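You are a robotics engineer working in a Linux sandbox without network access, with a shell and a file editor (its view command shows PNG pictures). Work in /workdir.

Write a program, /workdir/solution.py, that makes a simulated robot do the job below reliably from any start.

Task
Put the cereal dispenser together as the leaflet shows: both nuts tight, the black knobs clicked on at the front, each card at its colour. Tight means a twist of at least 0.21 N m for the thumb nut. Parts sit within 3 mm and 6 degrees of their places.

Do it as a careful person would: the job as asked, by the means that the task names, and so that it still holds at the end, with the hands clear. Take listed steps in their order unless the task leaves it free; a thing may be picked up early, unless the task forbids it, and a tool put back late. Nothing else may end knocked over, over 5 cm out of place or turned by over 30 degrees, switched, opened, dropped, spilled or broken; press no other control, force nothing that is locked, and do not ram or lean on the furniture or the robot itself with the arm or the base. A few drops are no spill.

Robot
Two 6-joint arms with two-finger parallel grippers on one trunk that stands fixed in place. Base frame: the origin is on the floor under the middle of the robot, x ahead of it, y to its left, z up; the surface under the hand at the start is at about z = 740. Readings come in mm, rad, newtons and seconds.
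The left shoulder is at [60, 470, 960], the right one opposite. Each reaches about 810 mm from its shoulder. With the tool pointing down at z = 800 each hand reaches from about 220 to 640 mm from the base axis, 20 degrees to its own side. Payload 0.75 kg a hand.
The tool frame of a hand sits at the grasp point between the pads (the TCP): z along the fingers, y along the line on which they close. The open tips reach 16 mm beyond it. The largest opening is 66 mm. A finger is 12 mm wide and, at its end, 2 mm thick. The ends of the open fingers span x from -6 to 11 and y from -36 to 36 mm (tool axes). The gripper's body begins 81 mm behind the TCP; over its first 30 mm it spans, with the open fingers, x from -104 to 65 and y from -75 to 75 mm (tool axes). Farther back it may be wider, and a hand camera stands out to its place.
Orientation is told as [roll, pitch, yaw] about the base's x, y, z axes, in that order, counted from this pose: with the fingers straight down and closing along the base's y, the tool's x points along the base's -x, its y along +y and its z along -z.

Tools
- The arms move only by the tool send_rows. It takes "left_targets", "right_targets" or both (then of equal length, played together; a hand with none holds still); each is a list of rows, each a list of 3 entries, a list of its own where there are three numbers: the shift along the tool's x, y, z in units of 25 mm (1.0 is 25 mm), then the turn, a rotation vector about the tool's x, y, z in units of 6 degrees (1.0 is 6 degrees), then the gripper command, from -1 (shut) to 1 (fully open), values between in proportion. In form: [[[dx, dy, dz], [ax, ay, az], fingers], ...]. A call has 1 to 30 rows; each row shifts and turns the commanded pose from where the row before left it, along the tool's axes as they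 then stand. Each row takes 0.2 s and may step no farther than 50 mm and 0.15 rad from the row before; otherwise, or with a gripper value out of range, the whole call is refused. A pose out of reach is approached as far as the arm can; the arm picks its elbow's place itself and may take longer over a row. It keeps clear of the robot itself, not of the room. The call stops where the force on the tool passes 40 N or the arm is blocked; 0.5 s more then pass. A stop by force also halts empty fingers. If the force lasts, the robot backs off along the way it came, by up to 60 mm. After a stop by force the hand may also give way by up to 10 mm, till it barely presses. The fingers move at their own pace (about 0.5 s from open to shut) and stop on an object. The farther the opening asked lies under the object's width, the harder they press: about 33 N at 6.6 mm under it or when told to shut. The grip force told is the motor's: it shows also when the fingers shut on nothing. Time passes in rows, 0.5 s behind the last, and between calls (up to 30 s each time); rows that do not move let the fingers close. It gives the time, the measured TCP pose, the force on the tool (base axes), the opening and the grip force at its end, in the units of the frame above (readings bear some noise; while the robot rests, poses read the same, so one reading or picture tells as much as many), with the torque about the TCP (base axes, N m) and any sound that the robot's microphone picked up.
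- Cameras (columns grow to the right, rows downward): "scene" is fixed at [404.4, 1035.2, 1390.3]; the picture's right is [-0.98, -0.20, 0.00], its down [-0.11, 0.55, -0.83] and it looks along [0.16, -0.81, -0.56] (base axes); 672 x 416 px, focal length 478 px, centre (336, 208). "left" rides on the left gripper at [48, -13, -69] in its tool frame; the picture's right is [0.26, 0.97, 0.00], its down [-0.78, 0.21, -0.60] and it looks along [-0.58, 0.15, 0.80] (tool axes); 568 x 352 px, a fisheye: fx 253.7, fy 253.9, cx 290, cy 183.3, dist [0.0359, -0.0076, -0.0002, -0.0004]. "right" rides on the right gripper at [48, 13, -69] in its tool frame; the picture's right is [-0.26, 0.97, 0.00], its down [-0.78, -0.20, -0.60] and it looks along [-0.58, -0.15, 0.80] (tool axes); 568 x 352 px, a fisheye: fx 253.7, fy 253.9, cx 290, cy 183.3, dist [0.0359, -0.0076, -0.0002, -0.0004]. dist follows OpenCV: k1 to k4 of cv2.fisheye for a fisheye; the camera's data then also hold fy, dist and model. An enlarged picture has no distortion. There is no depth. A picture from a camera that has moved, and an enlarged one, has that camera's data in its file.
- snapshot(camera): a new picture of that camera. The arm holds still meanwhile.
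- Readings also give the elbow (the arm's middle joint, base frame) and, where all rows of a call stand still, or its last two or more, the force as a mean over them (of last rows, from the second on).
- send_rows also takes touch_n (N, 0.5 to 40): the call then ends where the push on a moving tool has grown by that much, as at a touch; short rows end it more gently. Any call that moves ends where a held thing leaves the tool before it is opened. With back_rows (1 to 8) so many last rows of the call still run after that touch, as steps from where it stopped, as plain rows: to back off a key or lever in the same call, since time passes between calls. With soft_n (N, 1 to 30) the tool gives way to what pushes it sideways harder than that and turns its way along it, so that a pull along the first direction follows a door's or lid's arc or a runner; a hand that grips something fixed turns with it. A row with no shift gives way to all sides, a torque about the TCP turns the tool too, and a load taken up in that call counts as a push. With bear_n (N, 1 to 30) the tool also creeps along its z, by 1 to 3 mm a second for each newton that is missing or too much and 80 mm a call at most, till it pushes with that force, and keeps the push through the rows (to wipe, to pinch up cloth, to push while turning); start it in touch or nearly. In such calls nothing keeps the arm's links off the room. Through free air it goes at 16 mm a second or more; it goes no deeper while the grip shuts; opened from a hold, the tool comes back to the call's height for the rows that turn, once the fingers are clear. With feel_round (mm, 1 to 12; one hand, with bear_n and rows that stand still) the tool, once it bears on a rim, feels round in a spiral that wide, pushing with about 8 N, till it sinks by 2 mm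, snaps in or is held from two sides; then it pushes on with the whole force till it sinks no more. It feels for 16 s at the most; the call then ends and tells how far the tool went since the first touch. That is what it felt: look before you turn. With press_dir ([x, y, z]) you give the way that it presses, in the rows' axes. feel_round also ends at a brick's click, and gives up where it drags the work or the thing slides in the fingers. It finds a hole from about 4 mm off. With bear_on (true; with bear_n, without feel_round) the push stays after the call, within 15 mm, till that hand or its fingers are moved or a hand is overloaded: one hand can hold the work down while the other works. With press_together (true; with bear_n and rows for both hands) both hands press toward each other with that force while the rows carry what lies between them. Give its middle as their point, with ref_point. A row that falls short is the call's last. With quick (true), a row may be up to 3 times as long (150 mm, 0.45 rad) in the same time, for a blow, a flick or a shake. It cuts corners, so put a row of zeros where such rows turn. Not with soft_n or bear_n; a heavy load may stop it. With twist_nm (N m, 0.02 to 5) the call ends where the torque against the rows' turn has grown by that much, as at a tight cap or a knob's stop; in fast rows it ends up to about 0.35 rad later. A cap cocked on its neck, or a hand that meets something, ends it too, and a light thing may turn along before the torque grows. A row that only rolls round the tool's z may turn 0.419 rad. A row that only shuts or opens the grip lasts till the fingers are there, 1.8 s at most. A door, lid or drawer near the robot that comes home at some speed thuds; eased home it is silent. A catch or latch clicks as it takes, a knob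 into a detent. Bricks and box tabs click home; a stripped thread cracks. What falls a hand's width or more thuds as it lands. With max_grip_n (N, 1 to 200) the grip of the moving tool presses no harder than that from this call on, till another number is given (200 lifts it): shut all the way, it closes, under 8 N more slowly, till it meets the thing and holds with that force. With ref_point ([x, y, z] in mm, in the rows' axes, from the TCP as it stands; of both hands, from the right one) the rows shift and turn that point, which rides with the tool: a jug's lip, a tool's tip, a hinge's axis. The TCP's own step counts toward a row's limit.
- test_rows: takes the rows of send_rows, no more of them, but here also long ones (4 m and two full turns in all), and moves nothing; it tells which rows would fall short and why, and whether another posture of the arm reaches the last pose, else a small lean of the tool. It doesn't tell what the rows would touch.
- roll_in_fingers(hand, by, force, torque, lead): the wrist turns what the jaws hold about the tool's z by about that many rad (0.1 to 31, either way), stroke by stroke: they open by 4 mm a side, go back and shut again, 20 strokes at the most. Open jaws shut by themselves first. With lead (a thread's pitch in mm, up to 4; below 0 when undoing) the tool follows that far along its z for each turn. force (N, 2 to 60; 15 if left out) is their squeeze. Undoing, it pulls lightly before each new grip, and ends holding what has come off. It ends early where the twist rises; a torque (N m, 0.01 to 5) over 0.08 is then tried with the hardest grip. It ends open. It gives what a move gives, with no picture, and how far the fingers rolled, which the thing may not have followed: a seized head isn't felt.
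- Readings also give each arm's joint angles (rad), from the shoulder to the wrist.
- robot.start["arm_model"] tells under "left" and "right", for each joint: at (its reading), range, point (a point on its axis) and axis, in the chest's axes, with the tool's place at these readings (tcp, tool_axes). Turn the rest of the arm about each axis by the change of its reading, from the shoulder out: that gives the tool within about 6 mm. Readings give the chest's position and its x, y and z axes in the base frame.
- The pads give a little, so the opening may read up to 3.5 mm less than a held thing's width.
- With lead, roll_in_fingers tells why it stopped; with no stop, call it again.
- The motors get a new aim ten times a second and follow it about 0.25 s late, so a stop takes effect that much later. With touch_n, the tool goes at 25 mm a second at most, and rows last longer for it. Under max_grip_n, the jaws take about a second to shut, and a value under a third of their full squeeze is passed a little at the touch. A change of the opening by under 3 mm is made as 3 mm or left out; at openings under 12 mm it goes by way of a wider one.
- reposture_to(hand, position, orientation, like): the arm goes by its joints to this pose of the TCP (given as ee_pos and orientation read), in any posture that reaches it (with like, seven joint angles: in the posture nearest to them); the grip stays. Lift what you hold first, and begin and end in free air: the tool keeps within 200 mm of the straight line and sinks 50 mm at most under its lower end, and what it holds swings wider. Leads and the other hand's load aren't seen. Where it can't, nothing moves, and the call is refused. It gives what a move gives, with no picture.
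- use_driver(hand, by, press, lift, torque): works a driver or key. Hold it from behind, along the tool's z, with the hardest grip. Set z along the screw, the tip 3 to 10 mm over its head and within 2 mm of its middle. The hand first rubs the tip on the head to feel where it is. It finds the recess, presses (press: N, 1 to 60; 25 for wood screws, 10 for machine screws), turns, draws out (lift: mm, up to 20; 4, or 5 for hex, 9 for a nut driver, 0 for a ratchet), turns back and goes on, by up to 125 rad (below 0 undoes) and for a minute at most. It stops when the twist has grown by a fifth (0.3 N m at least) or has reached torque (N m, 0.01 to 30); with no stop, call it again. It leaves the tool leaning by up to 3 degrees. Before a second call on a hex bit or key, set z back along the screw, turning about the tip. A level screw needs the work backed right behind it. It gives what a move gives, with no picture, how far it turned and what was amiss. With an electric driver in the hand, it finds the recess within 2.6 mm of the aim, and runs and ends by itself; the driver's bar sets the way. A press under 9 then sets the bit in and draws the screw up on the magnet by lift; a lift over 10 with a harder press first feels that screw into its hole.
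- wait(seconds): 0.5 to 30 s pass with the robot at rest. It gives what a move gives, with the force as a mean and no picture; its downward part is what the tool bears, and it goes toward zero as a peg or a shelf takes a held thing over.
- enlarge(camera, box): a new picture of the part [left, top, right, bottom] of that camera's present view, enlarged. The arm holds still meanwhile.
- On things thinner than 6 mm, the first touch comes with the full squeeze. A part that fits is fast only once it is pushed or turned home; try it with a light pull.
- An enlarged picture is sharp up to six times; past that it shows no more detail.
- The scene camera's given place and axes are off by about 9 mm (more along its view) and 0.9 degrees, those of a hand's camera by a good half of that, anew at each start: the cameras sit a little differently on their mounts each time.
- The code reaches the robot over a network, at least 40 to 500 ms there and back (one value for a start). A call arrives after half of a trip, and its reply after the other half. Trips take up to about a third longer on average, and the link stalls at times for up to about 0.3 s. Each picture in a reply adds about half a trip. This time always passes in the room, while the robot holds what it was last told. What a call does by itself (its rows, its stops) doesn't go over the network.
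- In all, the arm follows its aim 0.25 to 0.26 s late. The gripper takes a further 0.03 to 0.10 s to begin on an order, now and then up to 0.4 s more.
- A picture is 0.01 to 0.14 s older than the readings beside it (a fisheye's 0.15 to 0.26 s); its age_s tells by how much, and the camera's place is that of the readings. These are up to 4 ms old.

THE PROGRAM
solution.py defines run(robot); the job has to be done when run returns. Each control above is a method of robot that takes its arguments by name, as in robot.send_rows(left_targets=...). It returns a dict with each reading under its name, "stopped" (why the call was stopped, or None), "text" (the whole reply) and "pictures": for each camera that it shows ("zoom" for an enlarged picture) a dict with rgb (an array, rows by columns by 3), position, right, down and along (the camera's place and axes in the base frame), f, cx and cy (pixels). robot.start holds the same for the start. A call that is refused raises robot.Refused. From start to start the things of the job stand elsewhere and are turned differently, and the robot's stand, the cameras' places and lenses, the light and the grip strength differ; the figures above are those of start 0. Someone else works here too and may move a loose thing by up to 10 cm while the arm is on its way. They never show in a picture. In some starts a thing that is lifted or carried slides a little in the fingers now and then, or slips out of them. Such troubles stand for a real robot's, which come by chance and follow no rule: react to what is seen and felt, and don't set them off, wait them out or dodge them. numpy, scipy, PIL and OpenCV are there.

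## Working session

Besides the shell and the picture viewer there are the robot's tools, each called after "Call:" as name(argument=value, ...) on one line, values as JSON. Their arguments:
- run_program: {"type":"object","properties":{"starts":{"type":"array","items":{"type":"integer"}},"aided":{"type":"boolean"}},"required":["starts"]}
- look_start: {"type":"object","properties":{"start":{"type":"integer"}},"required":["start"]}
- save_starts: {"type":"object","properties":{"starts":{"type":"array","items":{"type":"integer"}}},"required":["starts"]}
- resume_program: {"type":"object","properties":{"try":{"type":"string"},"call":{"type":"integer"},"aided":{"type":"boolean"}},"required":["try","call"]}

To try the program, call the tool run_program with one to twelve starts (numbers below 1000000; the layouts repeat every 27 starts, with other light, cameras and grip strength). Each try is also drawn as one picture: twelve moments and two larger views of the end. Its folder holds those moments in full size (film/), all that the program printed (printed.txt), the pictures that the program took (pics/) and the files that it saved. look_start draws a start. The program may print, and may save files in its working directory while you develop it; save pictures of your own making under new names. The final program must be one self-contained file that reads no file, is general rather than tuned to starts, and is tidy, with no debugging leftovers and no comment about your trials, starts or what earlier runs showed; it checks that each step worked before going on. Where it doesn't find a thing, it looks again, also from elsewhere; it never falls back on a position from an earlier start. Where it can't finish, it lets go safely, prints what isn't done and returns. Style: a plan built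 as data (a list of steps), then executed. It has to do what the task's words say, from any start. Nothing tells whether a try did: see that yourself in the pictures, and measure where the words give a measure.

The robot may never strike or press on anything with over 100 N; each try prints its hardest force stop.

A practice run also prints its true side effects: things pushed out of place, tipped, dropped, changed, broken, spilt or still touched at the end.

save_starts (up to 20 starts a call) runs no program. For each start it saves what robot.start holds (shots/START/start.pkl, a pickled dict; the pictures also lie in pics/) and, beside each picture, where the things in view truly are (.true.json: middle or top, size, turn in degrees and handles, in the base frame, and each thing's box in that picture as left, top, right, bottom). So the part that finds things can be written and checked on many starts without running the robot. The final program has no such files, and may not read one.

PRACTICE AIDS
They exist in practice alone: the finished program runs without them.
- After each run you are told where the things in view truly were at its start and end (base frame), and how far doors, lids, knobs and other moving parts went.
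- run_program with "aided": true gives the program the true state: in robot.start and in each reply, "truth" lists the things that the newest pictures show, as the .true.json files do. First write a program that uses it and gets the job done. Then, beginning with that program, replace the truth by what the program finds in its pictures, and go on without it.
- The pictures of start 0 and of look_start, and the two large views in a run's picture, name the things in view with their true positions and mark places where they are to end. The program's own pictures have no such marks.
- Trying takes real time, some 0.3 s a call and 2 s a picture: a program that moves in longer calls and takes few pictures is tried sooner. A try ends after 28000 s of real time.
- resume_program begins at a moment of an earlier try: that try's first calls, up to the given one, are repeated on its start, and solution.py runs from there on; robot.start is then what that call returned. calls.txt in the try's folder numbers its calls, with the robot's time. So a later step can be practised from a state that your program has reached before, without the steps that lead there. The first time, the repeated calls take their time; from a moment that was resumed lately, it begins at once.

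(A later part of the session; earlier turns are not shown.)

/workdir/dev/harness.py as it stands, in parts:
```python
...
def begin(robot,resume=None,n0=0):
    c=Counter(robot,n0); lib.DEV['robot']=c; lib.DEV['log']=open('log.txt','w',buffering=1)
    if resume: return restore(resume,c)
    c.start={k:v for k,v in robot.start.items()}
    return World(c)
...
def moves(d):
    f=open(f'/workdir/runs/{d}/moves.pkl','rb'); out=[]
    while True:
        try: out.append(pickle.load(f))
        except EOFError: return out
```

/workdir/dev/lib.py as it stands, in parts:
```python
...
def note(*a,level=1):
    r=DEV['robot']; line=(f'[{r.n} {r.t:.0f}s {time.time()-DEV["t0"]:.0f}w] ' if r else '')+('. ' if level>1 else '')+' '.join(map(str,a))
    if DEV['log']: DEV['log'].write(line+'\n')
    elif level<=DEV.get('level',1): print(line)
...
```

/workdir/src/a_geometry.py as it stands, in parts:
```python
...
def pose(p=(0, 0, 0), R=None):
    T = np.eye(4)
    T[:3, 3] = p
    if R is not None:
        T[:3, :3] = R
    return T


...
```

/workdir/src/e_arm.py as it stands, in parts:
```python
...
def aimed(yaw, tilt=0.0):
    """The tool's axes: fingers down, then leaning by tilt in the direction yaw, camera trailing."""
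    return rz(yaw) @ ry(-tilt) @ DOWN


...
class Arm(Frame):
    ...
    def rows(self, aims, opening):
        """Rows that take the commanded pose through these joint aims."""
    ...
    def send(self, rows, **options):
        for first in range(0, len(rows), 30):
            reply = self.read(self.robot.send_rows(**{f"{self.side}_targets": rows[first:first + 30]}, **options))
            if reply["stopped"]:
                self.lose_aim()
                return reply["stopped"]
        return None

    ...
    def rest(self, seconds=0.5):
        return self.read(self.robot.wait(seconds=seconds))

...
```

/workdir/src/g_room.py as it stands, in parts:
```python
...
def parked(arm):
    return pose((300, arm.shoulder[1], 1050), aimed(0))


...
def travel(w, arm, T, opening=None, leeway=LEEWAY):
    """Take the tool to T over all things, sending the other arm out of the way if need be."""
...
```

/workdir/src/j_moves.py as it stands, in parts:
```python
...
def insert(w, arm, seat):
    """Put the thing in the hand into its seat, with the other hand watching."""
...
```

```bash
cd /workdir/runs; for s in 43; do echo == $s; grep -v '\] \. ' 015_start$s/log.txt | cut -c1-230; done
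```

```text
== 43
[0 0s 0w] STEP 0 finding the parts
[14 19s 19w] fingers left 0.88 [ 47.9 -14.2 -71.2]
[14 19s 19w] bridge left 0.85
[28 56s 47w] fingers left 0.87 [ 48.  -13.9 -71.4]
[31 62s 52w] fingers right 0.88 [ 42.2  12.9 -66.7]
[31 62s 52w] bridge right 0.81
[45 98s 79w] fingers right 0.87 [ 42.2  12.6 -66.9]
[45 98s 88w] leaflet 0.57 [680.97 398.18]
[45 98s 91w] bri[353,73,0,85] sta[487,78,1,-90] lid[489,442,0,23] rac[343,-334,0,-91] lid[569,-359,0,65] chu[641,-17,0,54] chu[642,97,0,43] whe[343,-135,0,-92] whe[373,261,0,-90] pan[262,72,0,89] lea[681,398,0,-86] hop[615,-173,0,
[45 98s 91w] STEP 1 stand within reach
[45 98s 91w] drags (1, array([ 452.,    1., -103.]), ['bridge', 'wheel']) (-1, array([428.,   0., -90.]), ['bridge', 'wheel'])
[45 98s 91w] aside bridge (np.float64(3.1), 'left', 0, array([384., 536.]))
[47 116s 102w] CREEP left 0.95 0.31 0.196
[54 126s 109w] gripped bridge left tilt 0 miss 0.5 width 58.3 of 59 26.1
[56 128s 112w] in hand bridge [-1.2  0.1 -1.9 -0.2 -0.5  0.2] [0.74]
[59 138s 122w] in hand bridge [-1.2 -0.  -1.9 -0.1 -0.4  0.2] [0.68]
[65 145s 129w] drags (1, array([ 452.,    1., -103.]), ['wheel']) (-1, array([428.,   0., -90.]), ['wheel'])
[65 145s 129w] aside wheel (np.float64(1.2), 'right', 0, array([ 464., -248.]))
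[75 162s 141w] gripped wheel right tilt 0 miss 1.5 width 23.8 of 24.6 25.8
[77 164s 144w] CREEP right 1.24 0.14 0.222
[77 164s 144w] in hand wheel [-1.7 -0.1 -2.1 -2.1 -0.6 -0.3] [0.55]
[79 168s 148w] in hand wheel [-1.7 -0.1 -2.3 -2.1 -0.7 -0.2] [0.54]
[85 175s 155w] drags (1, array([ 452.,    1., -103.]), []) (-1, array([428.,   0., -90.]), [])
[95 201s 172w] gripped stand left tilt 40 miss 0.8 width 17.7 of 18 26.3
[95 201s 172w] drag 1 left 14 [487.24  77.99 -89.9 ] [ 452.25    1.17 -103.2 ]
[96 202s 173w]   dragging [-1.5  0.6 -2.9  0.6  0.8  0.1] [ -1.  -5.   9.  -8. -18.   3.] [-9.2  8.1 -7.7] 17.7
[97 204s 176w]   dragging [19.7 18.1 -3.6  0.6 -0.1  2. ] [ 29. -11.  11.   1. -20.   1.] [-13.1  27.5   4. ] 17.7
[98 206s 179w]   dragging [16.2 15.7 -6.2  1.4 -0.6  0.7] [ 53. -17.   8.  13. -23.  12.] [-7.1 30.3  2.2] 17.7
[99 208s 181w]   dragging [-5.2 -0.8 -7.5  0.8 -0.1 -0.5] [ 46. -25.   8.  23. -23.   7.] [-11.9  33.6   0.4] 14.2
[100 210s 183w]   dragging [-16.6  -8.3  -6.9   0.2   0.7  -1.2] [ 26. -35.  12.  16. -25.   6.] [  3.3   0.7 -13.8] 13.9
[102 214s 188w]   let go [ 0.5  0.3 -0.   0.1 -0.2 -0. ]
[104 218s 191w] dragged to [447.7    2.46] -111.9 hand said [439.32  -7.19] -105.4
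[104 218s 191w] drags (1, array([ 453.,  -27., -104.]), []) (-1, array([430.,  -0., -90.]), [])
[115 245s 210w] gripped stand right tilt 40 miss 1.7 width 17.7 of 18 25.8
[115 245s 210w] drag 1 right 14 [ 447.7     2.46 -111.32] [ 453.16  -26.9  -103.61]
[116 246s 211w]   dragging [-1.9 -0.7 -4.  -0.7  0.1  0.7] [-2. -6.  2. 14.  0. -3.] [ -3.4   0.7 -10.8] 17.7
[117 248s 213w]   dragging [-5.7  3.3 -2.9 -0.   0.3  0.9] [-10. -10.  -0.  11.  -3.   3.] [-12.9  -0.5  -2.1] 18.0
[118 250s 215w]   dragging [-1.2  1.6  0.1  0.1 -0.1  0.3] [-13. -10.  -1.   8.  -4.   8.] [-13.4   0.5  -2.9] 17.7
[119 251s 217w]   dragging [-1.4  1.1 -0.6 -0.1  0.   0.4] [-16. -12.  -0.  10.  -5.   8.] [-13.    0.7  -1.7] 17.7
[121 254s 220w]   let go [-2.7  1.6 -2.2 -0.2  0.1  0.5]
[124 257s 224w] CREEP right 0.65 0.11 0.208
[124 257s 224w] dragged to [456.04 -22.51] -105.8 hand said [449.85 -26.56] -103.5
[124 257s 224w] drags (-1, array([430.,   0., -90.]), [])
[133 277s 236w] gripped stand left tilt 40 miss 1.7 width 17.7 of 18 25.9
[133 277s 236w] drag -1 left 14 [ 456.04  -22.51 -105.26] [429.77   0.04 -89.64]
[134 278s 238w]   dragging [-1.1  0.2 -5.3 -0.   0.3  0. ] [-0. -7. -1.  1.  4. -6.] [ 13.6 -16.1 -11.1] 17.7
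[135 280s 240w]   dragging [-2.1 -1.3 -5.3 -0.1  0.3 -0.1] [ -3. -15.   0.   1.   9. -10.] [ 12.1 -14.7 -16. ] 17.7
[136 282s 243w]   dragging [-6.6 -3.7 -4.3 -0.3  0.5 -0.6] [-12. -17.  -7.  -2.  18. -15.] [  7.9 -14.8 -18.6] 17.7
[137 284s 244w]   dragging [-4.7 -0.7 -3.9  0.1  0.5 -0.3] [-18. -20. -13.  -5.  21. -17.] [ -1.6  -5.7 -18.1] 17.7
[139 287s 247w]   let go [-2.   0.5 -2.8  0.4  0.4 -0.2]
[141 290s 250w] dragged to [426.61   1.72] -91.1 hand said [425.38  -0.03] -90.3
[141 290s 250w] bri[383,533,0,-164] sta[427,2,0,-91] lid[490,442,0,23] rac[343,-334,0,-91] lid[568,-359,0,65] chu[641,-17,0,54] chu[642,97,0,43] whe[465,-248,0,-105] whe[374,262,0,-91] pan[262,72,0,89] lea[681,398,0,-86] hop[615,-
[141 290s 250w] STEP 2 crumb pan in its recess
[141 290s 250w] ways pan 22 (0.7, 'right', 20, array([447.,   1.])) None
[144 300s 257w] CREEP right 0.46 0.02 0.205
[149 309s 263w] gripped pan right tilt 20 miss 0.4 width 54.8 of 55 25.8
[151 310s 266w] CREEP right 0.67 0.05 0.203
[151 310s 266w] in hand pan [-1.8 -0.5  1.   3.3 -2.2 -1.7] [0.52]
[157 328s 286w] CREEP right 0.41 0.11 0.197
[157 328s 286w] in hand pan [-0.3 -0.8 -0.1  3.3 -2.2 -1.7] [0.53 0.48]
[157 328s 286w] line up pan [-1.07  0.18 21.51  0.96 -0.11 -0.48]
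[163 340s 295w] settled 0.85 [-0.34  0.78  7.03 -0.23  0.35  0.23]
[166 340s 299w] CREEP right 2.24 0.46 0.212
[166 340s 299w] in hand pan [ 0.6 -0.7 -0.4  4.  -3.  -1.8] [0.54 0.48]
[166 340s 299w] line up pan [-1.91  1.31  5.97 -0.83 -0.23  0.13]
[171 349s 305w] settled 0.71 [-0.59 -0.4   7.32  0.12  0.01 -0.  ]
[174 349s 309w] CREEP right 0.53 0.11 0.201
[174 349s 309w] in hand pan [-0.7 -0.7 -0.3  3.2 -3.  -1.8] [0.59 0.56]
[174 349s 309w] line up pan [ 1.39 -0.15  8.37  0.83 -0.08  0.52]
[179 358s 316w] settled 1.45 [ 0.14  1.44  6.87 -0.06  0.08  0.1 ]
[180 359s 317w] sink 0.4 [ 1.85 -1.89  4.99 -0.28 -0.6  -0.05] [-7.7 -6.8  3. ]
[184 360s 322w] CREEP right 0.47 0.05 0.206
[184 360s 322w] in hand pan [-0.4 -0.7  0.   3.1 -2.5 -1.6] [0.55 0.48]
[184 360s 322w] line up pan [ 1.06 -2.94 10.69 -0.14 -0.12 -0.05]
[189 369s 329w] settled 0.87 [-1.08  0.26  9.92 -0.06  0.1   0.05]
[192 369s 332w] CREEP right 1.31 0.15 0.211
[192 369s 333w] in hand pan [-0.8 -0.7 -0.4  3.5 -3.  -1.7] [0.57 0.56]
[192 369s 333w] line up pan [-0.59 -0.46 10.74 -0.5  -0.45  0.05]
[197 379s 340w] settled 0.71 [-0.05 -0.48  7.98 -0.08 -0.2  -0.15]
[198 380s 341w] sink 1.5 [ 3.33 -0.82  6.08 -0.59 -0.69 -0.2 ] [-4.3 -4.7  2.8]
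[202 381s 346w] CREEP right 2.17 0.15 0.213
[202 381s 346w] in hand pan [-0.2 -0.7 -0.6  3.2 -5.3 -1.6] [0.58 0.6 ]
[202 381s 346w] line up pan [ 3.98  1.24  9.76  0.1  -2.92 -0.16]
[207 390s 352w] settled 1.52 [ 1.28 -1.4   9.39 -0.41 -0.43 -0.18]
[210 390s 355w] CREEP right 0.85 0.09 0.218
[210 390s 356w] in hand pan [-0.4 -0.5 -0.2  3.7 -5.2 -1.6] [0.56 0.55]
[210 390s 356w] line up pan [ 1.04 -1.87  8.51 -1.09 -0.23 -0.16]
[215 399s 362w] settled 2.47 [ 2.26  0.59  8.81 -0.1  -0.35  0.1 ]
[216 400s 363w] sink 2.3 [-1.54 -1.76  4.49  0.02  0.04 -0.09] [-8.6 -7.9  2.9]
[217 402s 365w] sink -2.0 [-1.3  -2.21  2.21 -0.07 -0.02 -0.17] [-12.9 -13.7   5. ]
[221 403s 369w] in hand pan [-0.9 -0.5  0.   3.6 -5.1 -1.6] [0.6  0.56]
[221 403s 369w] line up pan [-1.56 -1.47  7.47  0.26  0.25 -0.1 ]
[226 412s 374w] settled 1.55 [-0.12 -0.88  9.15  0.01 -0.09  0.02]
[229 412s 377w] CREEP right 1.32 0.09 0.222
[229 412s 377w] in hand pan [-1.2 -0.7 -0.2  3.4 -5.3 -1.4] [0.57 0.5 ]
[229 412s 377w] line up pan [ 0.41 -1.2   9.98  0.2  -0.33 -0.25]
[234 421s 382w] settled 1.54 [ 1.94  0.22 10.75 -0.19 -0.37  0.12]
[235 422s 383w] sink 4.3 [ 1.13  0.22  4.04 -0.48 -0.02  0.29] [-2.  -2.3  2.6]
[236 424s 384w] sink -2.5 [ 2.08  0.02  2.71 -0.18 -0.39  0.05] [-10.9 -11.8   6.4]
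[240 425s 388w] CREEP right 0.41 0.11 0.206
[240 425s 389w] in hand pan [ 0.2 -0.6 -0.5  3.5 -7.4 -1.4] [0.55 0.52]
[240 425s 389w] line up pan [ 2.84 -3.08 11.25 -0.87 -2.98 -0.06]
[246 435s 394w] settled 2.33 [-3.19  0.26  5.56  0.1   0.53  0.18]
[249 435s 397w] in hand pan [-1.3 -0.7 -1.1  3.2 -5.8 -1.3] [0.6  0.67]
[249 435s 397w] line up pan [-1.82  0.7   6.2   0.53  1.95  0.05]
[254 444s 402w] settled 0.27 [-0.65 -0.28  8.53 -0.14  0.06  0.05]
[257 444s 404w] CREEP right 0.49 0.07 0.21
[257 444s 404w] in hand pan [-1.1 -0.8 -1.2  2.5 -6.7 -1.2] [0.61 0.56]
[257 444s 404w] line up pan [-0.63  0.66  7.81  0.74 -0.8   0.04]
[258 448s 406w] settled 0.27 [-1.05 -0.08  8.01  0.2  -0.15  0.05]
[259 449s 407w] sink 1.5 [ 1.72 -1.7   5.88 -0.53 -0.54  0.1 ] [-4.1 -4.3  2. ]
[263 450s 410w] CREEP right 1.07 0.12 0.219
[263 450s 410w] in hand pan [-0.1 -0.9 -1.   2.9 -8.4 -1.1] [0.52 0.49]
[263 450s 410w] line up pan [ 3.28 -3.9  12.7  -1.77 -2.62 -0.1 ]
[269 461s 416w] settled 1.26 [ 2.15 -0.3   8.87  0.11 -0.12  0.1 ]
[272 461s 419w] CREEP right 0.46 0.09 0.214
[272 461s 419w] in hand pan [-1.1 -0.9 -1.1  2.7 -6.6 -1.2] [0.56 0.62]
[272 461s 419w] line up pan [ 2.6  -0.    8.73  0.37  1.72  0.34]
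[277 470s 424w] settled 0.86 [ 0.31 -1.19  7.73 -0.    0.07 -0.28]
[280 470s 426w] CREEP right 0.75 0.04 0.196
[280 470s 426w] in hand pan [-0.3 -0.9 -1.5  2.9 -8.4 -1.3] [0.57 0.55]
[280 470s 426w] line up pan [ 0.34 -1.62  8.49 -0.3  -1.87 -0.35]
[283 476s 429w] settled 0.32 [ 1.08 -0.3   8.77 -0.03 -0.03 -0.06]
[284 478s 430w] sink 2.3 [ 2.59 -0.28  5.92 -0.25 -0.22  0.06] [ -9.3 -11.1   3.1]
[288 479s 434w] CREEP right 0.78 0.12 0.208
[288 479s 434w] in hand pan [-0.3 -1.  -1.3  2.6 -8.7 -1.1] [0.54 0.47]
[288 479s 434w] line up pan [ 5.74 -1.38 13.02 -0.33 -1.09 -0.12]
[289 483s 435w] settled 0.29 [-0.15  1.3   8.94 -0.19 -0.18  0.07]
[292 483s 438w] CREEP right 0.42 0.02 0.211
[292 483s 438w] in hand pan [-1.  -1.  -1.2  2.9 -8.5 -1.1] [0.58 0.58]
[292 483s 438w] line up pan [ 0.59  1.23  9.29 -0.5  -0.06  0.13]
[297 491s 443w] settled 0.95 [-0.84  0.41  9.23 -0.02  0.17  0.03]
[298 493s 444w] sink 2.7 [-0.79  3.2   3.37  0.48  0.34  0.09] [-18.  -20.3   1.8]
[299 494s 445w] sink -2.5 [0.27 2.7  3.53 0.36 0.06 0.01] [-8.4 -9.5  6.7]
[303 496s 449w] CREEP right 0.47 0.09 0.216
[303 496s 449w] in hand pan [-1.3 -1.  -1.1  2.6 -8.9 -1. ] [0.57 0.58]
[303 496s 449w] line up pan [ 0.65  1.61  8.34  0.65 -0.41 -0.04]
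[308 505s 455w] settled 1.96 [ 0.71 -2.66 11.51 -0.21 -0.15 -0.19]
[309 506s 456w] sink 5.0 [-0.49 -1.95  4.68 -0.13  0.03 -0.03] [4.9 5.5 3. ]
[310 507s 457w] sink -1.8 [-0.23 -1.98  0.41 -0.2  -0.14 -0.09] [6.  6.8 6.2]
[311 509s 458w] sink -2.5 [-0.7  -2.64  0.49 -0.13 -0.22 -0.18] [-13.2 -15.3   4.3]
[314 509s 461w] CREEP right 0.42 0.07 0.211
[314 509s 462w] in hand pan [ -2.4  -0.9   0.2   3.  -10.3  -1.1] [0.6]
[314 509s 462w] seated pan 7 [ 0.79 -2.58 -0.5  -0.64 -1.58 -0.15]
[316 515s 465w] STEP 3 telling the cards' colours
[320 523s 472w] colours card rightZ [127. 101.  41.] [73.  49.  35.5]
[324 531s 478w] colours stand leftZ [114.  92.  29.] [58. 43. 34.]
[324 531s 478w] card differences [ 0.2   0.29 -0.16] [ 0.3   0.33 -0.33]
[324 531s 478w] END bri[382,533,0,-164] sta[426,2,0,-91] lid[490,442,0,23] rac[342,-333,0,-91] lid[568,-359,0,65] chu[641,-17,0,54] chu[642,97,0,43] whe[465,-248,0,-105] whe[374,261,0,-91] pan[446,2,6,89] lea[681,398,0,-86] hop[61
```

```bash
cd /workdir/dev; cat > mv1.py <<'E'
from harness import *
M=moves(sys.argv[1]); a,b=int(sys.argv[2]),int(sys.argv[3])
prev={}
np.set_printoptions(precision=1,suppress=True,linewidth=200,floatmode='fixed')
f=lambda v:'['+' '.join(f'{x:5.1f}' for x in v)+']'
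for m in M:
    p=prev.get(m['side']); prev[m['side']]=m
    if p is None or not a<=m['n']<=b: continue
    print(m['n'],m['side'][0],m['by'][-3][:6].ljust(6),m['rows'],'dAim',f(1000*(m['aim']-p['aim'])),'dq',f(1000*(m['q']-m['q0'])),'aim-q',f(1000*(m['aim']-m['q'])),'miss',f(1000*(m['goal']-m['q'])))
E
python mv1.py 015_start43 157 260
```

```text
158 r slide  3 dAim [  6.2  20.1   5.0 -22.8 -31.5  -9.9] dq [  4.0  17.0  12.0 -19.0 -33.0 -15.0] aim-q [  2.1  -6.4  26.3   0.4 -18.8  -8.7] miss [  1.9  -0.6  -0.4  10.6  -4.2   4.0]
159 r line_u 2 dAim [  1.2  -0.4  -0.2  20.0  -2.5   9.5] dq [  1.0   0.0   9.0  16.0  -9.0   5.0] aim-q [  2.2  -6.8  17.0   4.4 -12.3  -4.2] miss [  0.9  -0.6  -9.4  -5.4   4.8  -1.0]
160 r line_u 2 dAim [  0.6  -0.4 -23.3 -14.5  15.6  -7.3] dq [  0.0   0.0  -9.0  -9.0   7.0  -4.0] aim-q [  2.8  -7.2   2.7  -1.1  -3.7  -7.5] miss [  0.9  -0.6  -0.4   3.6  -2.2   3.0]
161 r line_u 1 dAim [  0.6  -0.4  -0.2  11.8 -13.1   7.1] dq [  2.0   0.0 -11.0   2.0  -2.0   9.0] aim-q [  1.4  -7.6  13.5   8.7 -14.8  -9.4] miss [ -1.1  -0.6  10.6   1.6  -0.2  -6.0]
162 r line_u 2 dAim [-11.1  -0.4  19.5   1.0  -0.1  -6.2] dq [ -7.0   0.0   6.0   7.0  -3.0 -10.0] aim-q [ -2.7  -8.0  27.0   2.7 -11.9  -5.6] miss [  5.9  -0.6   4.6  -5.4   2.8   4.0]
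163 r line_u 2 dAim [ 11.4  -0.4   2.8 -11.1  12.3   3.2] dq [  9.0   0.0   7.0 -13.0   1.0   5.0] aim-q [ -0.3  -8.3  22.8   4.5  -0.6  -7.4] miss [ -3.1  -0.6  -2.4   7.6   1.8  -1.0]
167 r line_u 3 dAim [ -7.5  20.2 -62.6   3.7  40.4  11.5] dq [ -4.0  18.0 -51.0   0.0  49.0  12.0] aim-q [ -3.9  -6.1  11.2   8.2  -9.2  -7.8] miss [  1.7   2.1   1.6   2.2  -7.8  -0.9]
168 r line_u 1 dAim [  6.7   1.2  14.4   1.3 -12.6  -0.5] dq [  4.0   2.0   5.0   2.0 -14.0   2.0] aim-q [ -1.2  -6.8  20.5   7.5  -7.7 -10.4] miss [ -2.3   0.1  -3.4   0.2   6.2  -2.9]
169 r line_u 1 dAim [ -6.0   0.0 -13.9   0.1   8.8  -0.4] dq [  0.0   1.0 -12.0  -2.0  16.0   2.0] aim-q [ -7.2  -7.8  18.6   9.6 -15.0 -12.8] miss [ -2.3  -0.9   8.6   2.2  -9.8  -4.9]
170 r line_u 1 dAim [ -1.4 -41.2  13.2   1.3  -6.6  -2.9] dq [ -4.0   2.0   4.0   4.0  -9.0  -2.0] aim-q [ -4.5 -51.0  27.8   7.0 -12.5 -13.7] miss [  1.7  -2.9   4.6  -1.8  -0.8  -2.9]
171 r line_u 1 dAim [  5.9  -1.8   2.8  -6.8  -0.5  -1.7] dq [  0.0   0.0   3.0   0.0   0.0  -5.0] aim-q [  1.4 -52.7  27.6   0.1 -13.0 -10.4] miss [  1.7  -2.9   1.6  -1.8  -0.8   2.1]
175 r line_u 2 dAim [  2.7 -16.6  34.2 -10.1 -28.6   8.8] dq [  2.0 -19.0  37.0  -9.0 -24.0   3.0] aim-q [  2.1 -50.4  24.8  -1.0 -17.7  -4.6] miss [  1.4   0.9  -2.2  -1.8  -5.0   5.4]
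176 r line_u 1 dAim [  0.8  43.2 -11.1  -1.1  -3.0   3.3] dq [  2.0   0.0   5.0  -3.0 -12.0   0.0] aim-q [  0.9  -7.2   8.6   0.9  -8.6  -1.4] miss [ -0.6   0.9  -7.2   1.2   7.0   5.4]
177 r line_u 1 dAim [ -0.4   0.5  -4.3   7.6   4.7   3.3] dq [  0.0   0.0   0.0   3.0   1.0   7.0] aim-q [  0.6  -6.7   4.4   5.5  -4.9  -5.1] miss [ -0.6   0.9  -7.2  -1.8   6.0  -1.6]
178 r line_u 1 dAim [ -0.4   0.5  -4.3  -7.1   3.6  -6.3] dq [  0.0   0.0   0.0  -3.0   0.0  -2.0] aim-q [  0.2  -6.1   0.1   1.4  -1.3  -9.4] miss [ -0.6   0.9  -7.2   1.2   6.0   0.4]
179 r line_u 1 dAim [ -0.4   0.5  -4.3   6.2   3.6   0.3] dq [  2.0   0.0   0.0   0.0   0.0   0.0] aim-q [ -2.2  -5.6  -4.2   7.6   2.3  -9.2] miss [ -2.6   0.9  -7.2   1.2   6.0   0.4]
180 r slide  2 dAim [ -5.7  14.4  -3.6   3.0 -19.1  -4.4] dq [ -4.0   9.0  -9.0   8.0 -10.0  -7.0] aim-q [ -3.8  -0.1   1.2   2.6  -6.8  -6.5] miss [  1.6   5.8   2.6  -4.6   2.0   2.8]
181 r slide  2 dAim [ -1.7 -56.9  -3.1  -2.6  13.6   4.5] dq [ -2.0  -7.0  -7.0  -1.0  16.0   0.0] aim-q [ -3.5 -50.0   5.1   0.9  -9.1  -2.0] miss [  1.9   0.2   6.5  -0.2  -9.0   2.3]
185 r line_u 2 dAim [  4.8  -8.1  39.6   8.3 -11.6 -10.0] dq [  0.0 -13.0  30.0   3.0 -13.0  -3.0] aim-q [  1.2 -45.1  14.7   6.2  -7.7  -9.1] miss [  2.3   5.0  -6.7  -0.9   1.0   0.3]
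186 r line_u 1 dAim [  1.4  44.9 -23.7  -6.2   8.8   0.2] dq [  0.0  -1.0  -9.0  -3.0   4.0  -2.0] aim-q [  2.6   0.8  -0.0   3.0  -2.9  -6.9] miss [  2.3   6.0   2.3   2.1  -3.0   2.3]
187 r line_u 2 dAim [  1.4   3.6  20.1   5.9  -8.6   5.2] dq [  0.0  10.0  -5.0   7.0   0.0   0.0] aim-q [  4.0  -5.6  25.0   1.9 -11.6  -1.7] miss [  2.3  -4.0   7.3  -4.9  -3.0   2.3]
188 r line_u 1 dAim [  1.4 -45.2   4.4  -5.4  -1.8   1.4] dq [  4.0   0.0  10.0  -7.0  -4.0   5.0] aim-q [  1.4 -50.8  19.5   3.5  -9.4  -5.3] miss [ -1.7  -4.0  -2.7   2.1   1.0  -2.7]
189 r line_u 2 dAim [ -7.7  -2.4 -22.4   2.8   8.3  -5.3] dq [ -2.0  -9.0   2.0   0.0   2.0  -3.0] aim-q [ -4.3 -44.2  -4.9   6.3  -3.0  -7.6] miss [  0.3   5.0  -4.7   2.1  -1.0   0.3]
193 r line_u 2 dAim [  7.5  54.6 -20.2  -5.6  18.7  11.2] dq [  2.0   7.0 -19.0   0.0  14.0   5.0] aim-q [  1.2   3.4  -6.1   0.7   1.7  -1.3] miss [ -1.0   7.2  -3.0  -2.3   4.3   2.9]
194 r line_u 2 dAim [ -6.7   4.3  -1.8  -1.4   2.6   1.7] dq [  0.0   2.0  -4.0  -2.0   2.0   4.0] aim-q [ -5.5   5.8  -3.9   1.4   2.3  -3.6] miss [ -1.0   5.2   1.0  -0.3   2.3  -1.1]
195 r line_u 2 dAim [ -0.6   3.1  24.4  -0.2   1.4  -5.0] dq [ -4.0   4.0  11.0   0.0   5.0   0.0] aim-q [ -2.1   4.9   9.5   1.2  -1.3  -8.6] miss [  3.0   1.2 -10.0  -0.3  -2.7  -1.1]
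196 r line_u 2 dAim [  7.0   0.7 -25.3  -0.2 -10.7  -0.7] dq [  2.0   7.0 -19.0  -2.0   0.0  -4.0] aim-q [  2.9  -1.3   3.2   3.0 -12.0  -5.3] miss [  1.0  -5.8   9.0   1.7  -2.7   2.9]
197 r line_u 1 dAim [  0.6 -49.5  20.6   4.0  -1.6   5.2] dq [  0.0  -6.0  12.0   4.0  -9.0   2.0] aim-q [  3.5 -44.9  11.8   3.0  -4.5  -2.1] miss [  1.0   0.2  -3.0  -2.3   6.3   0.9]
198 r slide  2 dAim [  0.8  58.1 -15.0   0.6  -8.3  -7.4] dq [  4.0   4.0   0.0   1.0 -17.0   0.0] aim-q [  0.3   9.2  -3.2   2.6   4.1  -9.4] miss [ -2.8   8.2  -2.3  -1.3  11.2  -3.2]
199 r slide  1 dAim [  2.7 -59.1   1.9   0.5   1.4   8.8] dq [  1.0  -2.0  -5.0   0.0  12.0   3.0] aim-q [  2.0 -47.9   3.8   3.1  -6.5  -3.7] miss [ -1.1  -2.9   4.6  -0.9  -6.9  -1.3]
203 r line_u 3 dAim [  7.5  78.5 -70.1 -50.9  72.5  38.2] dq [  9.0  33.0 -70.0 -49.0  70.0  39.0] aim-q [  0.6  -2.4   3.7   1.1  -4.0  -4.5] miss [ -2.5  -3.3   4.6  -0.9  -4.4  -2.1]
204 r line_u 1 dAim [ -6.5 -46.9  14.6  -0.5  -8.1  -4.2] dq [ -2.0   0.0  -2.0  -5.0   5.0   0.0] aim-q [ -4.0 -49.3  20.3   5.6 -17.1  -8.7] miss [ -0.5  -3.3   6.6   4.1  -9.4  -2.1]
205 r line_u 1 dAim [ -0.3  -2.0   3.9   2.9  -5.6  -1.3] dq [  0.0   0.0   0.0   0.0  -3.0   0.0] aim-q [ -4.3 -51.3  24.2   8.5 -19.8  -9.9] miss [ -0.5  -3.3   6.6   4.1  -6.4  -2.1]
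206 r line_u 1 dAim [ -0.3  -2.0   3.9   2.5  -3.8  -1.3] dq [  0.0   0.0   0.0   0.0   0.0   0.0] aim-q [ -4.6 -53.2  28.1  11.0 -23.6 -11.2] miss [ -0.5  -3.3   6.6   4.1  -6.4  -2.1]
207 r line_u 1 dAim [ -0.3  -2.0   3.9   2.5  -3.8  -1.3] dq [  0.0  -9.0  16.0   5.0 -21.0  -2.0] aim-q [ -4.9 -46.2  16.1   8.5  -6.5 -10.4] miss [ -0.5   5.7  -9.4  -0.9  14.6  -0.1]
211 r line_u 2 dAim [ -3.6  55.1 -33.9  10.6  31.2  -3.2] dq [ -5.0  11.0 -25.0  13.0  31.0  -4.0] aim-q [ -3.6  -2.0   7.2   6.1  -6.3  -9.7] miss [  1.1  -0.3   3.8  -2.7  -2.9   0.8]
212 r line_u 1 dAim [  6.1  -0.2  17.0  -4.2  -9.3   0.5] dq [  0.0   3.0   9.0   1.0  -7.0   0.0] aim-q [  2.6  -5.2  15.2   0.9  -8.6  -9.2] miss [  1.1  -3.3  -5.2  -3.7   4.1   0.8]
213 r line_u 2 dAim [  0.7 -47.2 -15.5  -2.2   8.2   0.5] dq [  2.0  -1.0 -14.0  -7.0  11.0  -3.0] aim-q [  1.2 -51.4  13.7   5.7 -11.4  -5.7] miss [ -0.9  -2.3   8.8   3.3  -6.9   3.8]
214 r line_u 1 dAim [ -0.5  -1.4  13.7   4.7  -6.8   5.7] dq [  0.0   0.0  -3.0   6.0  -2.0   2.0] aim-q [  0.7 -52.8  30.4   4.4 -16.2  -2.1] miss [ -0.9  -2.3  11.8  -2.7  -4.9   1.8]
215 r line_u 2 dAim [ -0.5  -1.4   7.1  -3.2  -2.9   1.1] dq [  2.0  -4.0  15.0   1.0 -12.0   0.0] aim-q [ -1.8 -50.2  22.5   0.2  -7.1  -1.0] miss [ -2.9   1.7  -3.2  -3.7   7.1   1.8]
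216 r slide  2 dAim [ -5.5  57.7 -13.2  -1.0  -6.6  -7.0] dq [ -6.0   7.0   0.0  -3.0   0.0  -2.0] aim-q [ -1.3   0.5   9.3   2.2 -13.7  -6.0] miss [  3.3   4.9  -2.2   0.5  -3.8   0.8]
217 r slide  2 dAim [  4.0   7.3   0.3   4.1  -7.4  -2.1] dq [  0.0   4.0   0.0   0.0  -6.0   0.0] aim-q [  2.8   3.9   9.6   6.3 -15.1  -8.0] miss [  3.4   8.2  -1.9   1.4  -5.1  -1.3]
218 r slide  2 dAim [ -3.6 -65.9   0.8  -6.0  18.7   9.6] dq [  0.0 -11.0   0.0   0.0  13.0   3.0] aim-q [ -0.8 -51.0  10.3   0.3  -9.4  -1.4] miss [ -0.2  -0.2  -1.1  -1.4  -1.1   0.3]
222 r line_u 2 dAim [  5.2  -7.8  26.6   1.9 -12.5  -0.1] dq [  4.0 -10.0  18.0   0.0 -14.0   0.0] aim-q [  0.4 -48.9  18.9   2.2  -7.8  -1.5] miss [  1.0   1.9  -4.8   0.5   2.1   0.2]
223 r line_u 1 dAim [  0.6  46.7 -13.0   0.3   1.9   0.1] dq [  2.0  -2.0   0.0  -2.0   1.0   6.0] aim-q [ -1.1  -0.2   5.9   4.5  -6.9  -7.4] miss [ -1.0   3.9  -4.8   2.5   1.1  -5.8]
224 r line_u 1 dAim [ -4.5   2.3  -2.9   3.4   0.7  -6.0] dq [  0.0   3.0  -2.0   0.0   0.0   0.0] aim-q [ -5.6  -0.9   5.0   7.9  -6.2 -13.4] miss [ -1.0   0.9  -2.8   2.5   1.1  -5.8]
225 r line_u 1 dAim [ -0.6   0.5  -1.7   1.5   0.7  -3.5] dq [  0.0   2.0  -2.0   0.0   2.0  -4.0] aim-q [ -6.2  -2.4   5.3   9.4  -7.6 -12.8] miss [ -1.0  -1.1  -0.8   2.5  -0.9  -1.8]
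226 r line_u 1 dAim [ -0.6 -47.9  -0.5   1.5  -0.5  -1.1] dq [ -4.0   0.0  -5.0   4.0   2.0  -5.0] aim-q [ -2.8 -50.2   9.8   6.9 -10.1  -8.9] miss [  3.0  -1.1   4.2  -1.5  -2.9   3.2]
230 r line_u 1 dAim [  6.8  -0.9  17.0  -9.6  -2.7   4.4] dq [  0.0  -7.0  14.0   0.0  -9.0   2.0] aim-q [  4.1 -44.2  12.8  -2.8  -3.7  -6.5] miss [  4.6   5.6  -7.4  -6.8   5.2  -0.8]
231 r line_u 2 dAim [  2.7  48.5 -13.2  -4.1   0.8  -0.5] dq [  4.0   9.0  -9.0  -6.0   9.0   0.0] aim-q [  2.8  -4.6   8.7  -0.8 -12.0  -7.0] miss [  0.6  -3.4   1.6  -0.8  -3.8  -0.8]
232 r line_u 1 dAim [  0.3 -45.7   8.9  -0.5   1.8  -0.5] dq [  1.0   0.0   0.0  -3.0   2.0   3.0] aim-q [  2.2 -50.3  17.6   1.7 -12.2 -10.5] miss [ -0.4  -3.4   1.6   2.2  -5.8  -3.8]
233 r line_u 1 dAim [ -0.3  -2.0   1.0   7.2  -3.5  -4.3] dq [  0.0   0.0   0.0   5.0   3.0  -7.0] aim-q [  1.9 -52.3  18.6   3.9 -18.7  -7.8] miss [ -0.4  -3.4   1.6  -2.8  -8.8   3.2]
234 r line_u 2 dAim [ -0.3  -2.0   1.0  -6.3  -5.3   2.5] dq [  0.0  -7.0   2.0   0.0 -12.0   0.0] aim-q [  1.6 -47.4  17.5  -2.4 -12.0  -5.3] miss [ -0.4   3.6  -0.4  -2.8   3.2   3.2]
235 r slide  2 dAim [ -0.2  54.2   0.5  -0.8  -5.6  -0.1] dq [  2.0   9.0   4.0  -7.0 -12.0  -2.0] aim-q [ -0.5  -2.1  14.0   3.9  -5.6  -3.4] miss [ -2.3   1.6  -3.7   5.1   7.7   3.1]
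236 r slide  2 dAim [ -5.0  11.4  -8.7   7.2 -11.6  -3.2] dq [ -2.0   5.0  -4.0   9.0  -2.0  -1.0] aim-q [ -3.6   4.3   9.3   2.1 -15.2  -5.6] miss [ -0.2   8.0   0.9  -2.5  -1.9   1.0]
237 r slide  2 dAim [ -0.0 -63.5  -1.9  -4.7  14.1   2.1] dq [ -1.0 -14.0  -2.0  -2.0   0.0   3.0] aim-q [ -2.6 -45.2   9.4  -0.6  -1.1  -6.5] miss [  0.8   3.6   1.0   0.6  11.1   0.1]
241 r slide  4 dAim [ 12.7  75.8 -68.8 -35.5  65.8  34.6] dq [  8.0  31.0 -59.0 -35.0  65.0  33.0] aim-q [  2.1  -0.4  -0.3  -1.1  -0.3  -4.9] miss [  0.3   3.4  -8.8   0.1  11.9   1.7]
242 r line_u 1 dAim [  0.2   2.1  -5.3   0.1   7.1   1.0] dq [  2.0   6.0 -10.0  -1.0  10.0   4.0] aim-q [  0.3  -4.3   4.4  -0.1  -3.2  -7.9] miss [ -1.7  -2.6   1.2   1.1   1.9  -2.3]
243 r line_u 1 dAim [ -5.6 -47.4  13.4   5.9   1.1  -3.1] dq [ -2.0   0.0  -6.0   1.0  12.0   0.0] aim-q [ -3.3 -51.7  23.8   4.9 -14.0 -11.1] miss [  0.3  -2.6   7.2   0.1 -10.1  -2.3]
244 r line_u 1 dAim [  0.2  -1.5   4.3   0.1  -8.8  -1.4] dq [  0.0   0.0   2.0   0.0   0.0   0.0] aim-q [ -3.1 -53.3  26.1   5.0 -22.8 -12.5] miss [  0.3  -2.6   5.2   0.1 -10.1  -2.3]
245 r line_u 1 dAim [  0.2  -1.5   3.1   0.1  -6.1  -1.4] dq [  0.0  -4.0   5.0   4.0 -14.0  -7.0] aim-q [ -3.0 -50.8  24.2   1.0 -14.9  -6.9] miss [  0.3   1.4   0.2  -3.9   3.9   4.7]
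246 r line_u 1 dAim [  0.2  48.4   0.1  -6.0   7.9   4.5] dq [  0.0   5.0   2.0  -9.0   7.0   3.0] aim-q [ -2.8  -7.4  22.3   4.1 -14.0  -5.3] miss [  0.3  -3.6  -1.8   5.1  -3.1   1.7]
250 r line_u 3 dAim [ -6.2 -77.3  64.8  23.1 -61.5 -28.1] dq [ -3.0 -38.0  68.0  19.0 -64.0 -24.0] aim-q [ -5.9 -46.7  19.1   8.2 -11.5  -9.4] miss [ -3.1   4.7  -4.0   4.8   5.4  -1.0]
251 r line_u 1 dAim [ -1.8  46.3 -18.1   2.9   5.0  -0.6] dq [ -4.0   0.0   0.0   7.0   0.0   0.0] aim-q [ -3.8  -0.5   1.0   4.0  -6.5 -10.0] miss [  0.9   4.7  -4.0  -2.2   5.4  -1.0]
252 r line_u 1 dAim [  5.6   2.8  -2.4  -3.8   3.3  -0.6] dq [  0.0   7.0 -10.0   0.0  10.0  -2.0] aim-q [  1.8  -4.7   8.6   0.2 -13.3  -8.6] miss [  0.9  -2.3   6.0  -2.2  -4.6   1.0]
253 r line_u 1 dAim [  0.6 -45.9  18.4  -1.3  -4.8   3.5] dq [  2.0   2.0   0.0  -3.0  -2.0   0.0] aim-q [  0.4 -52.6  27.0   1.9 -16.1  -5.1] miss [ -1.1  -4.3   6.0   0.8  -2.6   1.0]
254 r line_u 1 dAim [ -5.6  -2.6   3.6   0.5  -1.5   0.6] dq [  0.0  -4.0   5.0  -2.0  -3.0   2.0] aim-q [ -5.2 -51.2  25.7   4.4 -14.6  -6.4] miss [ -1.1  -0.3   1.0   2.8   0.4  -1.0]
258 r line_u 2 dAim [ 11.6  48.0 -26.3 -23.3   8.3  14.8] dq [  4.0   2.0  -7.0 -17.0   5.0  10.0] aim-q [  2.4  -5.2   6.3  -2.0 -11.3  -1.6] miss [  1.8  -0.7  -0.9  -5.2   0.4   4.4]
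259 r slide  2 dAim [  1.2  11.1   0.6  -1.9 -15.4  -0.2] dq [  3.0   5.0  -2.0  -4.0 -17.0   0.0] aim-q [  0.6   1.0   8.9   0.1  -9.7  -1.8] miss [ -1.1   5.8   2.2   0.0   5.0   1.6]
260 r slide  2 dAim [  1.0 -57.3  -2.8  -0.6   3.8  -0.3] dq [  2.0 -12.0   0.0  -5.0  -2.0   2.0] aim-q [ -0.4 -44.3   6.1   4.6  -3.9  -4.1] miss [ -2.1   6.9  -0.6   4.4   7.6  -0.7]
```

```bash
cd /workdir/runs/015_start43; head -c 1500 calls.txt; echo; sed -n 160,175p calls.txt | cut -c1-600; ls | head -50
```

```text
1 4.4 s send_rows
2 8.6 s send_rows
3 9.1 s snapshot
4 9.8 s enlarge
5 10.5 s enlarge
6 11.2 s enlarge
7 11.9 s enlarge
8 12.5 s enlarge
9 13.2 s enlarge
10 13.8 s enlarge
11 14.4 s enlarge
12 19.3 s send_rows
13 19.8 s snapshot
14 20.5 s enlarge
15 25.7 s send_rows
16 26.2 s snapshot
17 30.3 s send_rows
18 30.7 s snapshot
19 34.3 s send_rows
20 34.8 s snapshot
21 38.1 s send_rows
22 38.5 s snapshot
23 45.8 s send_rows
24 47.3 s send_rows
25 47.9 s snapshot
26 55.1 s send_rows
27 56.5 s send_rows
28 57.0 s enlarge
29 62.0 s send_rows
30 62.4 s snapshot
31 63.1 s enlarge
32 68.1 s send_rows
33 68.5 s snapshot
34 72.5 s send_rows
35 72.9 s snapshot
36 76.5 s send_rows
37 77.0 s snapshot
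38 80.2 s send_rows
39 80.6 s snapshot
40 87.9 s send_rows
41 89.3 s send_rows
42 89.7 s snapshot
43 97.0 s send_rows
44 98.4 s send_rows
45 98.9 s enlarge
46 116.3 s send_rows
47 116.7 s snapshot
48 118.5 s send_rows
49 119.9 s send_rows
50 121.0 s send_rows
51 122.5 s send_rows
52 123.7 s send_rows
53 124.9 s send_rows
54 126.2 s send_rows
55 128.0 s send_rows
56 128.4 s snapshot
57 135.7 s send_rows
58 137.7 s send_rows
59 138.1 s snapshot
60 139.9 s send_rows
61 141.3 s send_rows
62 142.7 s send_rows
63 144.6 s send_rows
64 145.1 s snapshot
65 145.7 s enlarge
66 150.8 s send_rows
67 151.3 s enlarge
68 151.9 s enlarge
69 153.9 s send_rows
70 155.5 s send_rows
71 156.9 s send_rows
72 158.5 s send_rows
73 159.7 s send_rows
74 160.8 s send_rows
75 162.2 s send_rows
76 164.1 s send_rows
77 164.5 
160 335.4 s send_rows
161 336.9 s send_rows
162 338.3 s send_rows
163 339.8 s send_rows
164 340.2 s snapshot
165 341.0 s enlarge
166 341.7 s enlarge
167 343.8 s send_rows
168 345.1 s send_rows
169 346.2 s send_rows
170 347.5 s send_rows
171 348.7 s send_rows
172 349.2 s snapshot
173 349.9 s enlarge
174 350.7 s enlarge
175 352.6 s send_rows
calls.txt
case_0047.pkl
case_0056.pkl
case_0059.pkl
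case_0065.pkl
case_0068.pkl
case_0077.pkl
case_0079.pkl
case_0085.pkl
case_0089.pkl
case_0104.pkl
case_0108.pkl
case_0124.pkl
case_0126.pkl
case_0141.pkl
case_0144.pkl
case_0151.pkl
case_0157.pkl
case_0166.pkl
case_0174.pkl
case_0184.pkl
case_0192.pkl
case_0202.pkl
case_0210.pkl
case_0221.pkl
case_0229.pkl
case_0240.pkl
case_0249.pkl
case_0257.pkl
case_0263.pkl
case_0272.pkl
case_0280.pkl
case_0288.pkl
case_0292.pkl
case_0303.pkl
case_0314.pkl
case_0320.pkl
case_0324.pkl
film
film.png
log.txt
moves.pkl
pics
printed.txt
solution.py
state_0_45.pkl
state_1_141.pkl
state_2_316.pkl
state_3_324.pkl
v0045_survey.jpg
```

```bash
cd /workdir; cat > solution.py <<'E'
import sys
sys.path.insert(0,'/workdir/dev')
from harness import *
def run(robot):
    w=begin(robot); arm=w.right
    f=lambda v:'['+' '.join(f'{x:6.1f}' for x in v)+']'
    travel(w,w.left,parked(w.left),WIDE)
    T=pose((440,0,930),aimed(0,20*DEG))
    travel(w,arm,T,30)
    q0=arm.q.copy(); p0=arm.reading[:3,3].copy()
    def show(k): note(k,f(1000*(arm.q-q0)),f(arm.reading[:3,3]-p0),'aim-q',f(1000*(arm.aim-arm.q)),arm.force)
    show('arrived')
    for k in range(3): arm.rest(); show('wait')
    for k in range(8): arm.send(arm.rows([arm.aim],30)); show('zero1')
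    for k in range(4): arm.send(arm.rows([arm.aim]*10,30)); show('zero10')
    for k in range(8): arm.send(arm.rows([arm.aim+[1e-5*(-1)**k,0,0,0,0,0]],30)); show('tiny')
    for j in (0,2,1,4):
        for sg in (1,-1):
            for k in range(9):
                d=np.zeros(6); d[j]=sg*[.002,.008,.004,0,.003][j]
                arm.send(arm.rows([arm.aim+d],30)); show(f'j{j+1} {sg:+d}')
            arm.rest(); show('wait ')
    note(arm.reply['text'])
E
```

```text
(no output)
```

Call:
run_program(starts=[43])

```text
start 43: the program ran to its end; ended at 142 s after 105 calls; force stops 0; side effects: none; picture: runs/016_start43/film.png
truly, at the start (base frame, mm): cereal stand middle [485.0, 80.0, 806.0], turned -90.0 degrees; crumb pan middle [261.0, 73.0, 749.0], turned -91.0 degrees; bridge board middle [352.0, 75.0, 746.0], turned -94.0 degrees; cereal chute middle [640.0, 101.0, 782.0], turned -136.0 degrees; paddle wheel middle [371.0, 263.0, 760.0], turned -90.0 degrees; cereal hopper middle [540.0, 312.0, 789.0], turned -97.0 degrees; hopper lid middle [486.0, 446.0, 756.0], turned -67.0 degrees; cereal chute middle [640.0, -13.0, 782.0], turned -125.0 degrees; paddle wheel middle [343.0, -134.0, 760.0], turned -92.0 degrees; cereal hopper middle [615.0, -169.0, 789.0], turned 125.0 degrees; hopper lid middle [569.0, -355.0, 756.0], turned -114.0 degrees; name card middle [320.0, -331.0, 766.0], turned -91.0 degrees; name card middle [368.0, -332.0, 766.0], turned -91.0 degrees; thumb nut middle [256.0, 260.0, 747.0], turned -112.0 degrees; wheel knob middle [359.0, 347.0, 751.0], turned 160.0 degrees; thumb nut middle [250.0, -124.0, 747.0], turned -97.0 degrees
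truly, at the end (base frame, mm): cereal stand middle [485.0, 80.0, 806.0], turned -90.0 degrees; crumb pan middle [261.0, 73.0, 749.0], turned -91.0 degrees; bridge board middle [352.0, 75.0, 746.0], turned -94.0 degrees; cereal chute middle [640.0, 101.0, 782.0], turned -136.0 degrees; paddle wheel middle [371.0, 263.0, 760.0], turned -90.0 degrees; cereal hopper middle [540.0, 312.0, 789.0], turned -97.0 degrees; hopper lid middle [486.0, 446.0, 756.0], turned -67.0 degrees; cereal chute middle [640.0, -13.0, 782.0], turned -125.0 degrees; paddle wheel middle [343.0, -134.0, 760.0], turned -92.0 degrees; cereal hopper middle [615.0, -169.0, 789.0], turned 125.0 degrees; hopper lid middle [569.0, -355.0, 756.0], turned -114.0 degrees; name card middle [320.0, -331.0, 766.0], turned -91.0 degrees; name card middle [368.0, -332.0, 766.0], turned -91.0 degrees; thumb nut middle [256.0, 260.0, 747.0], turned -112.0 degrees; wheel knob middle [359.0, 347.0, 751.0], turned 160.0 degrees; thumb nut middle [250.0, -124.0, 747.0], turned -97.0 degrees
```

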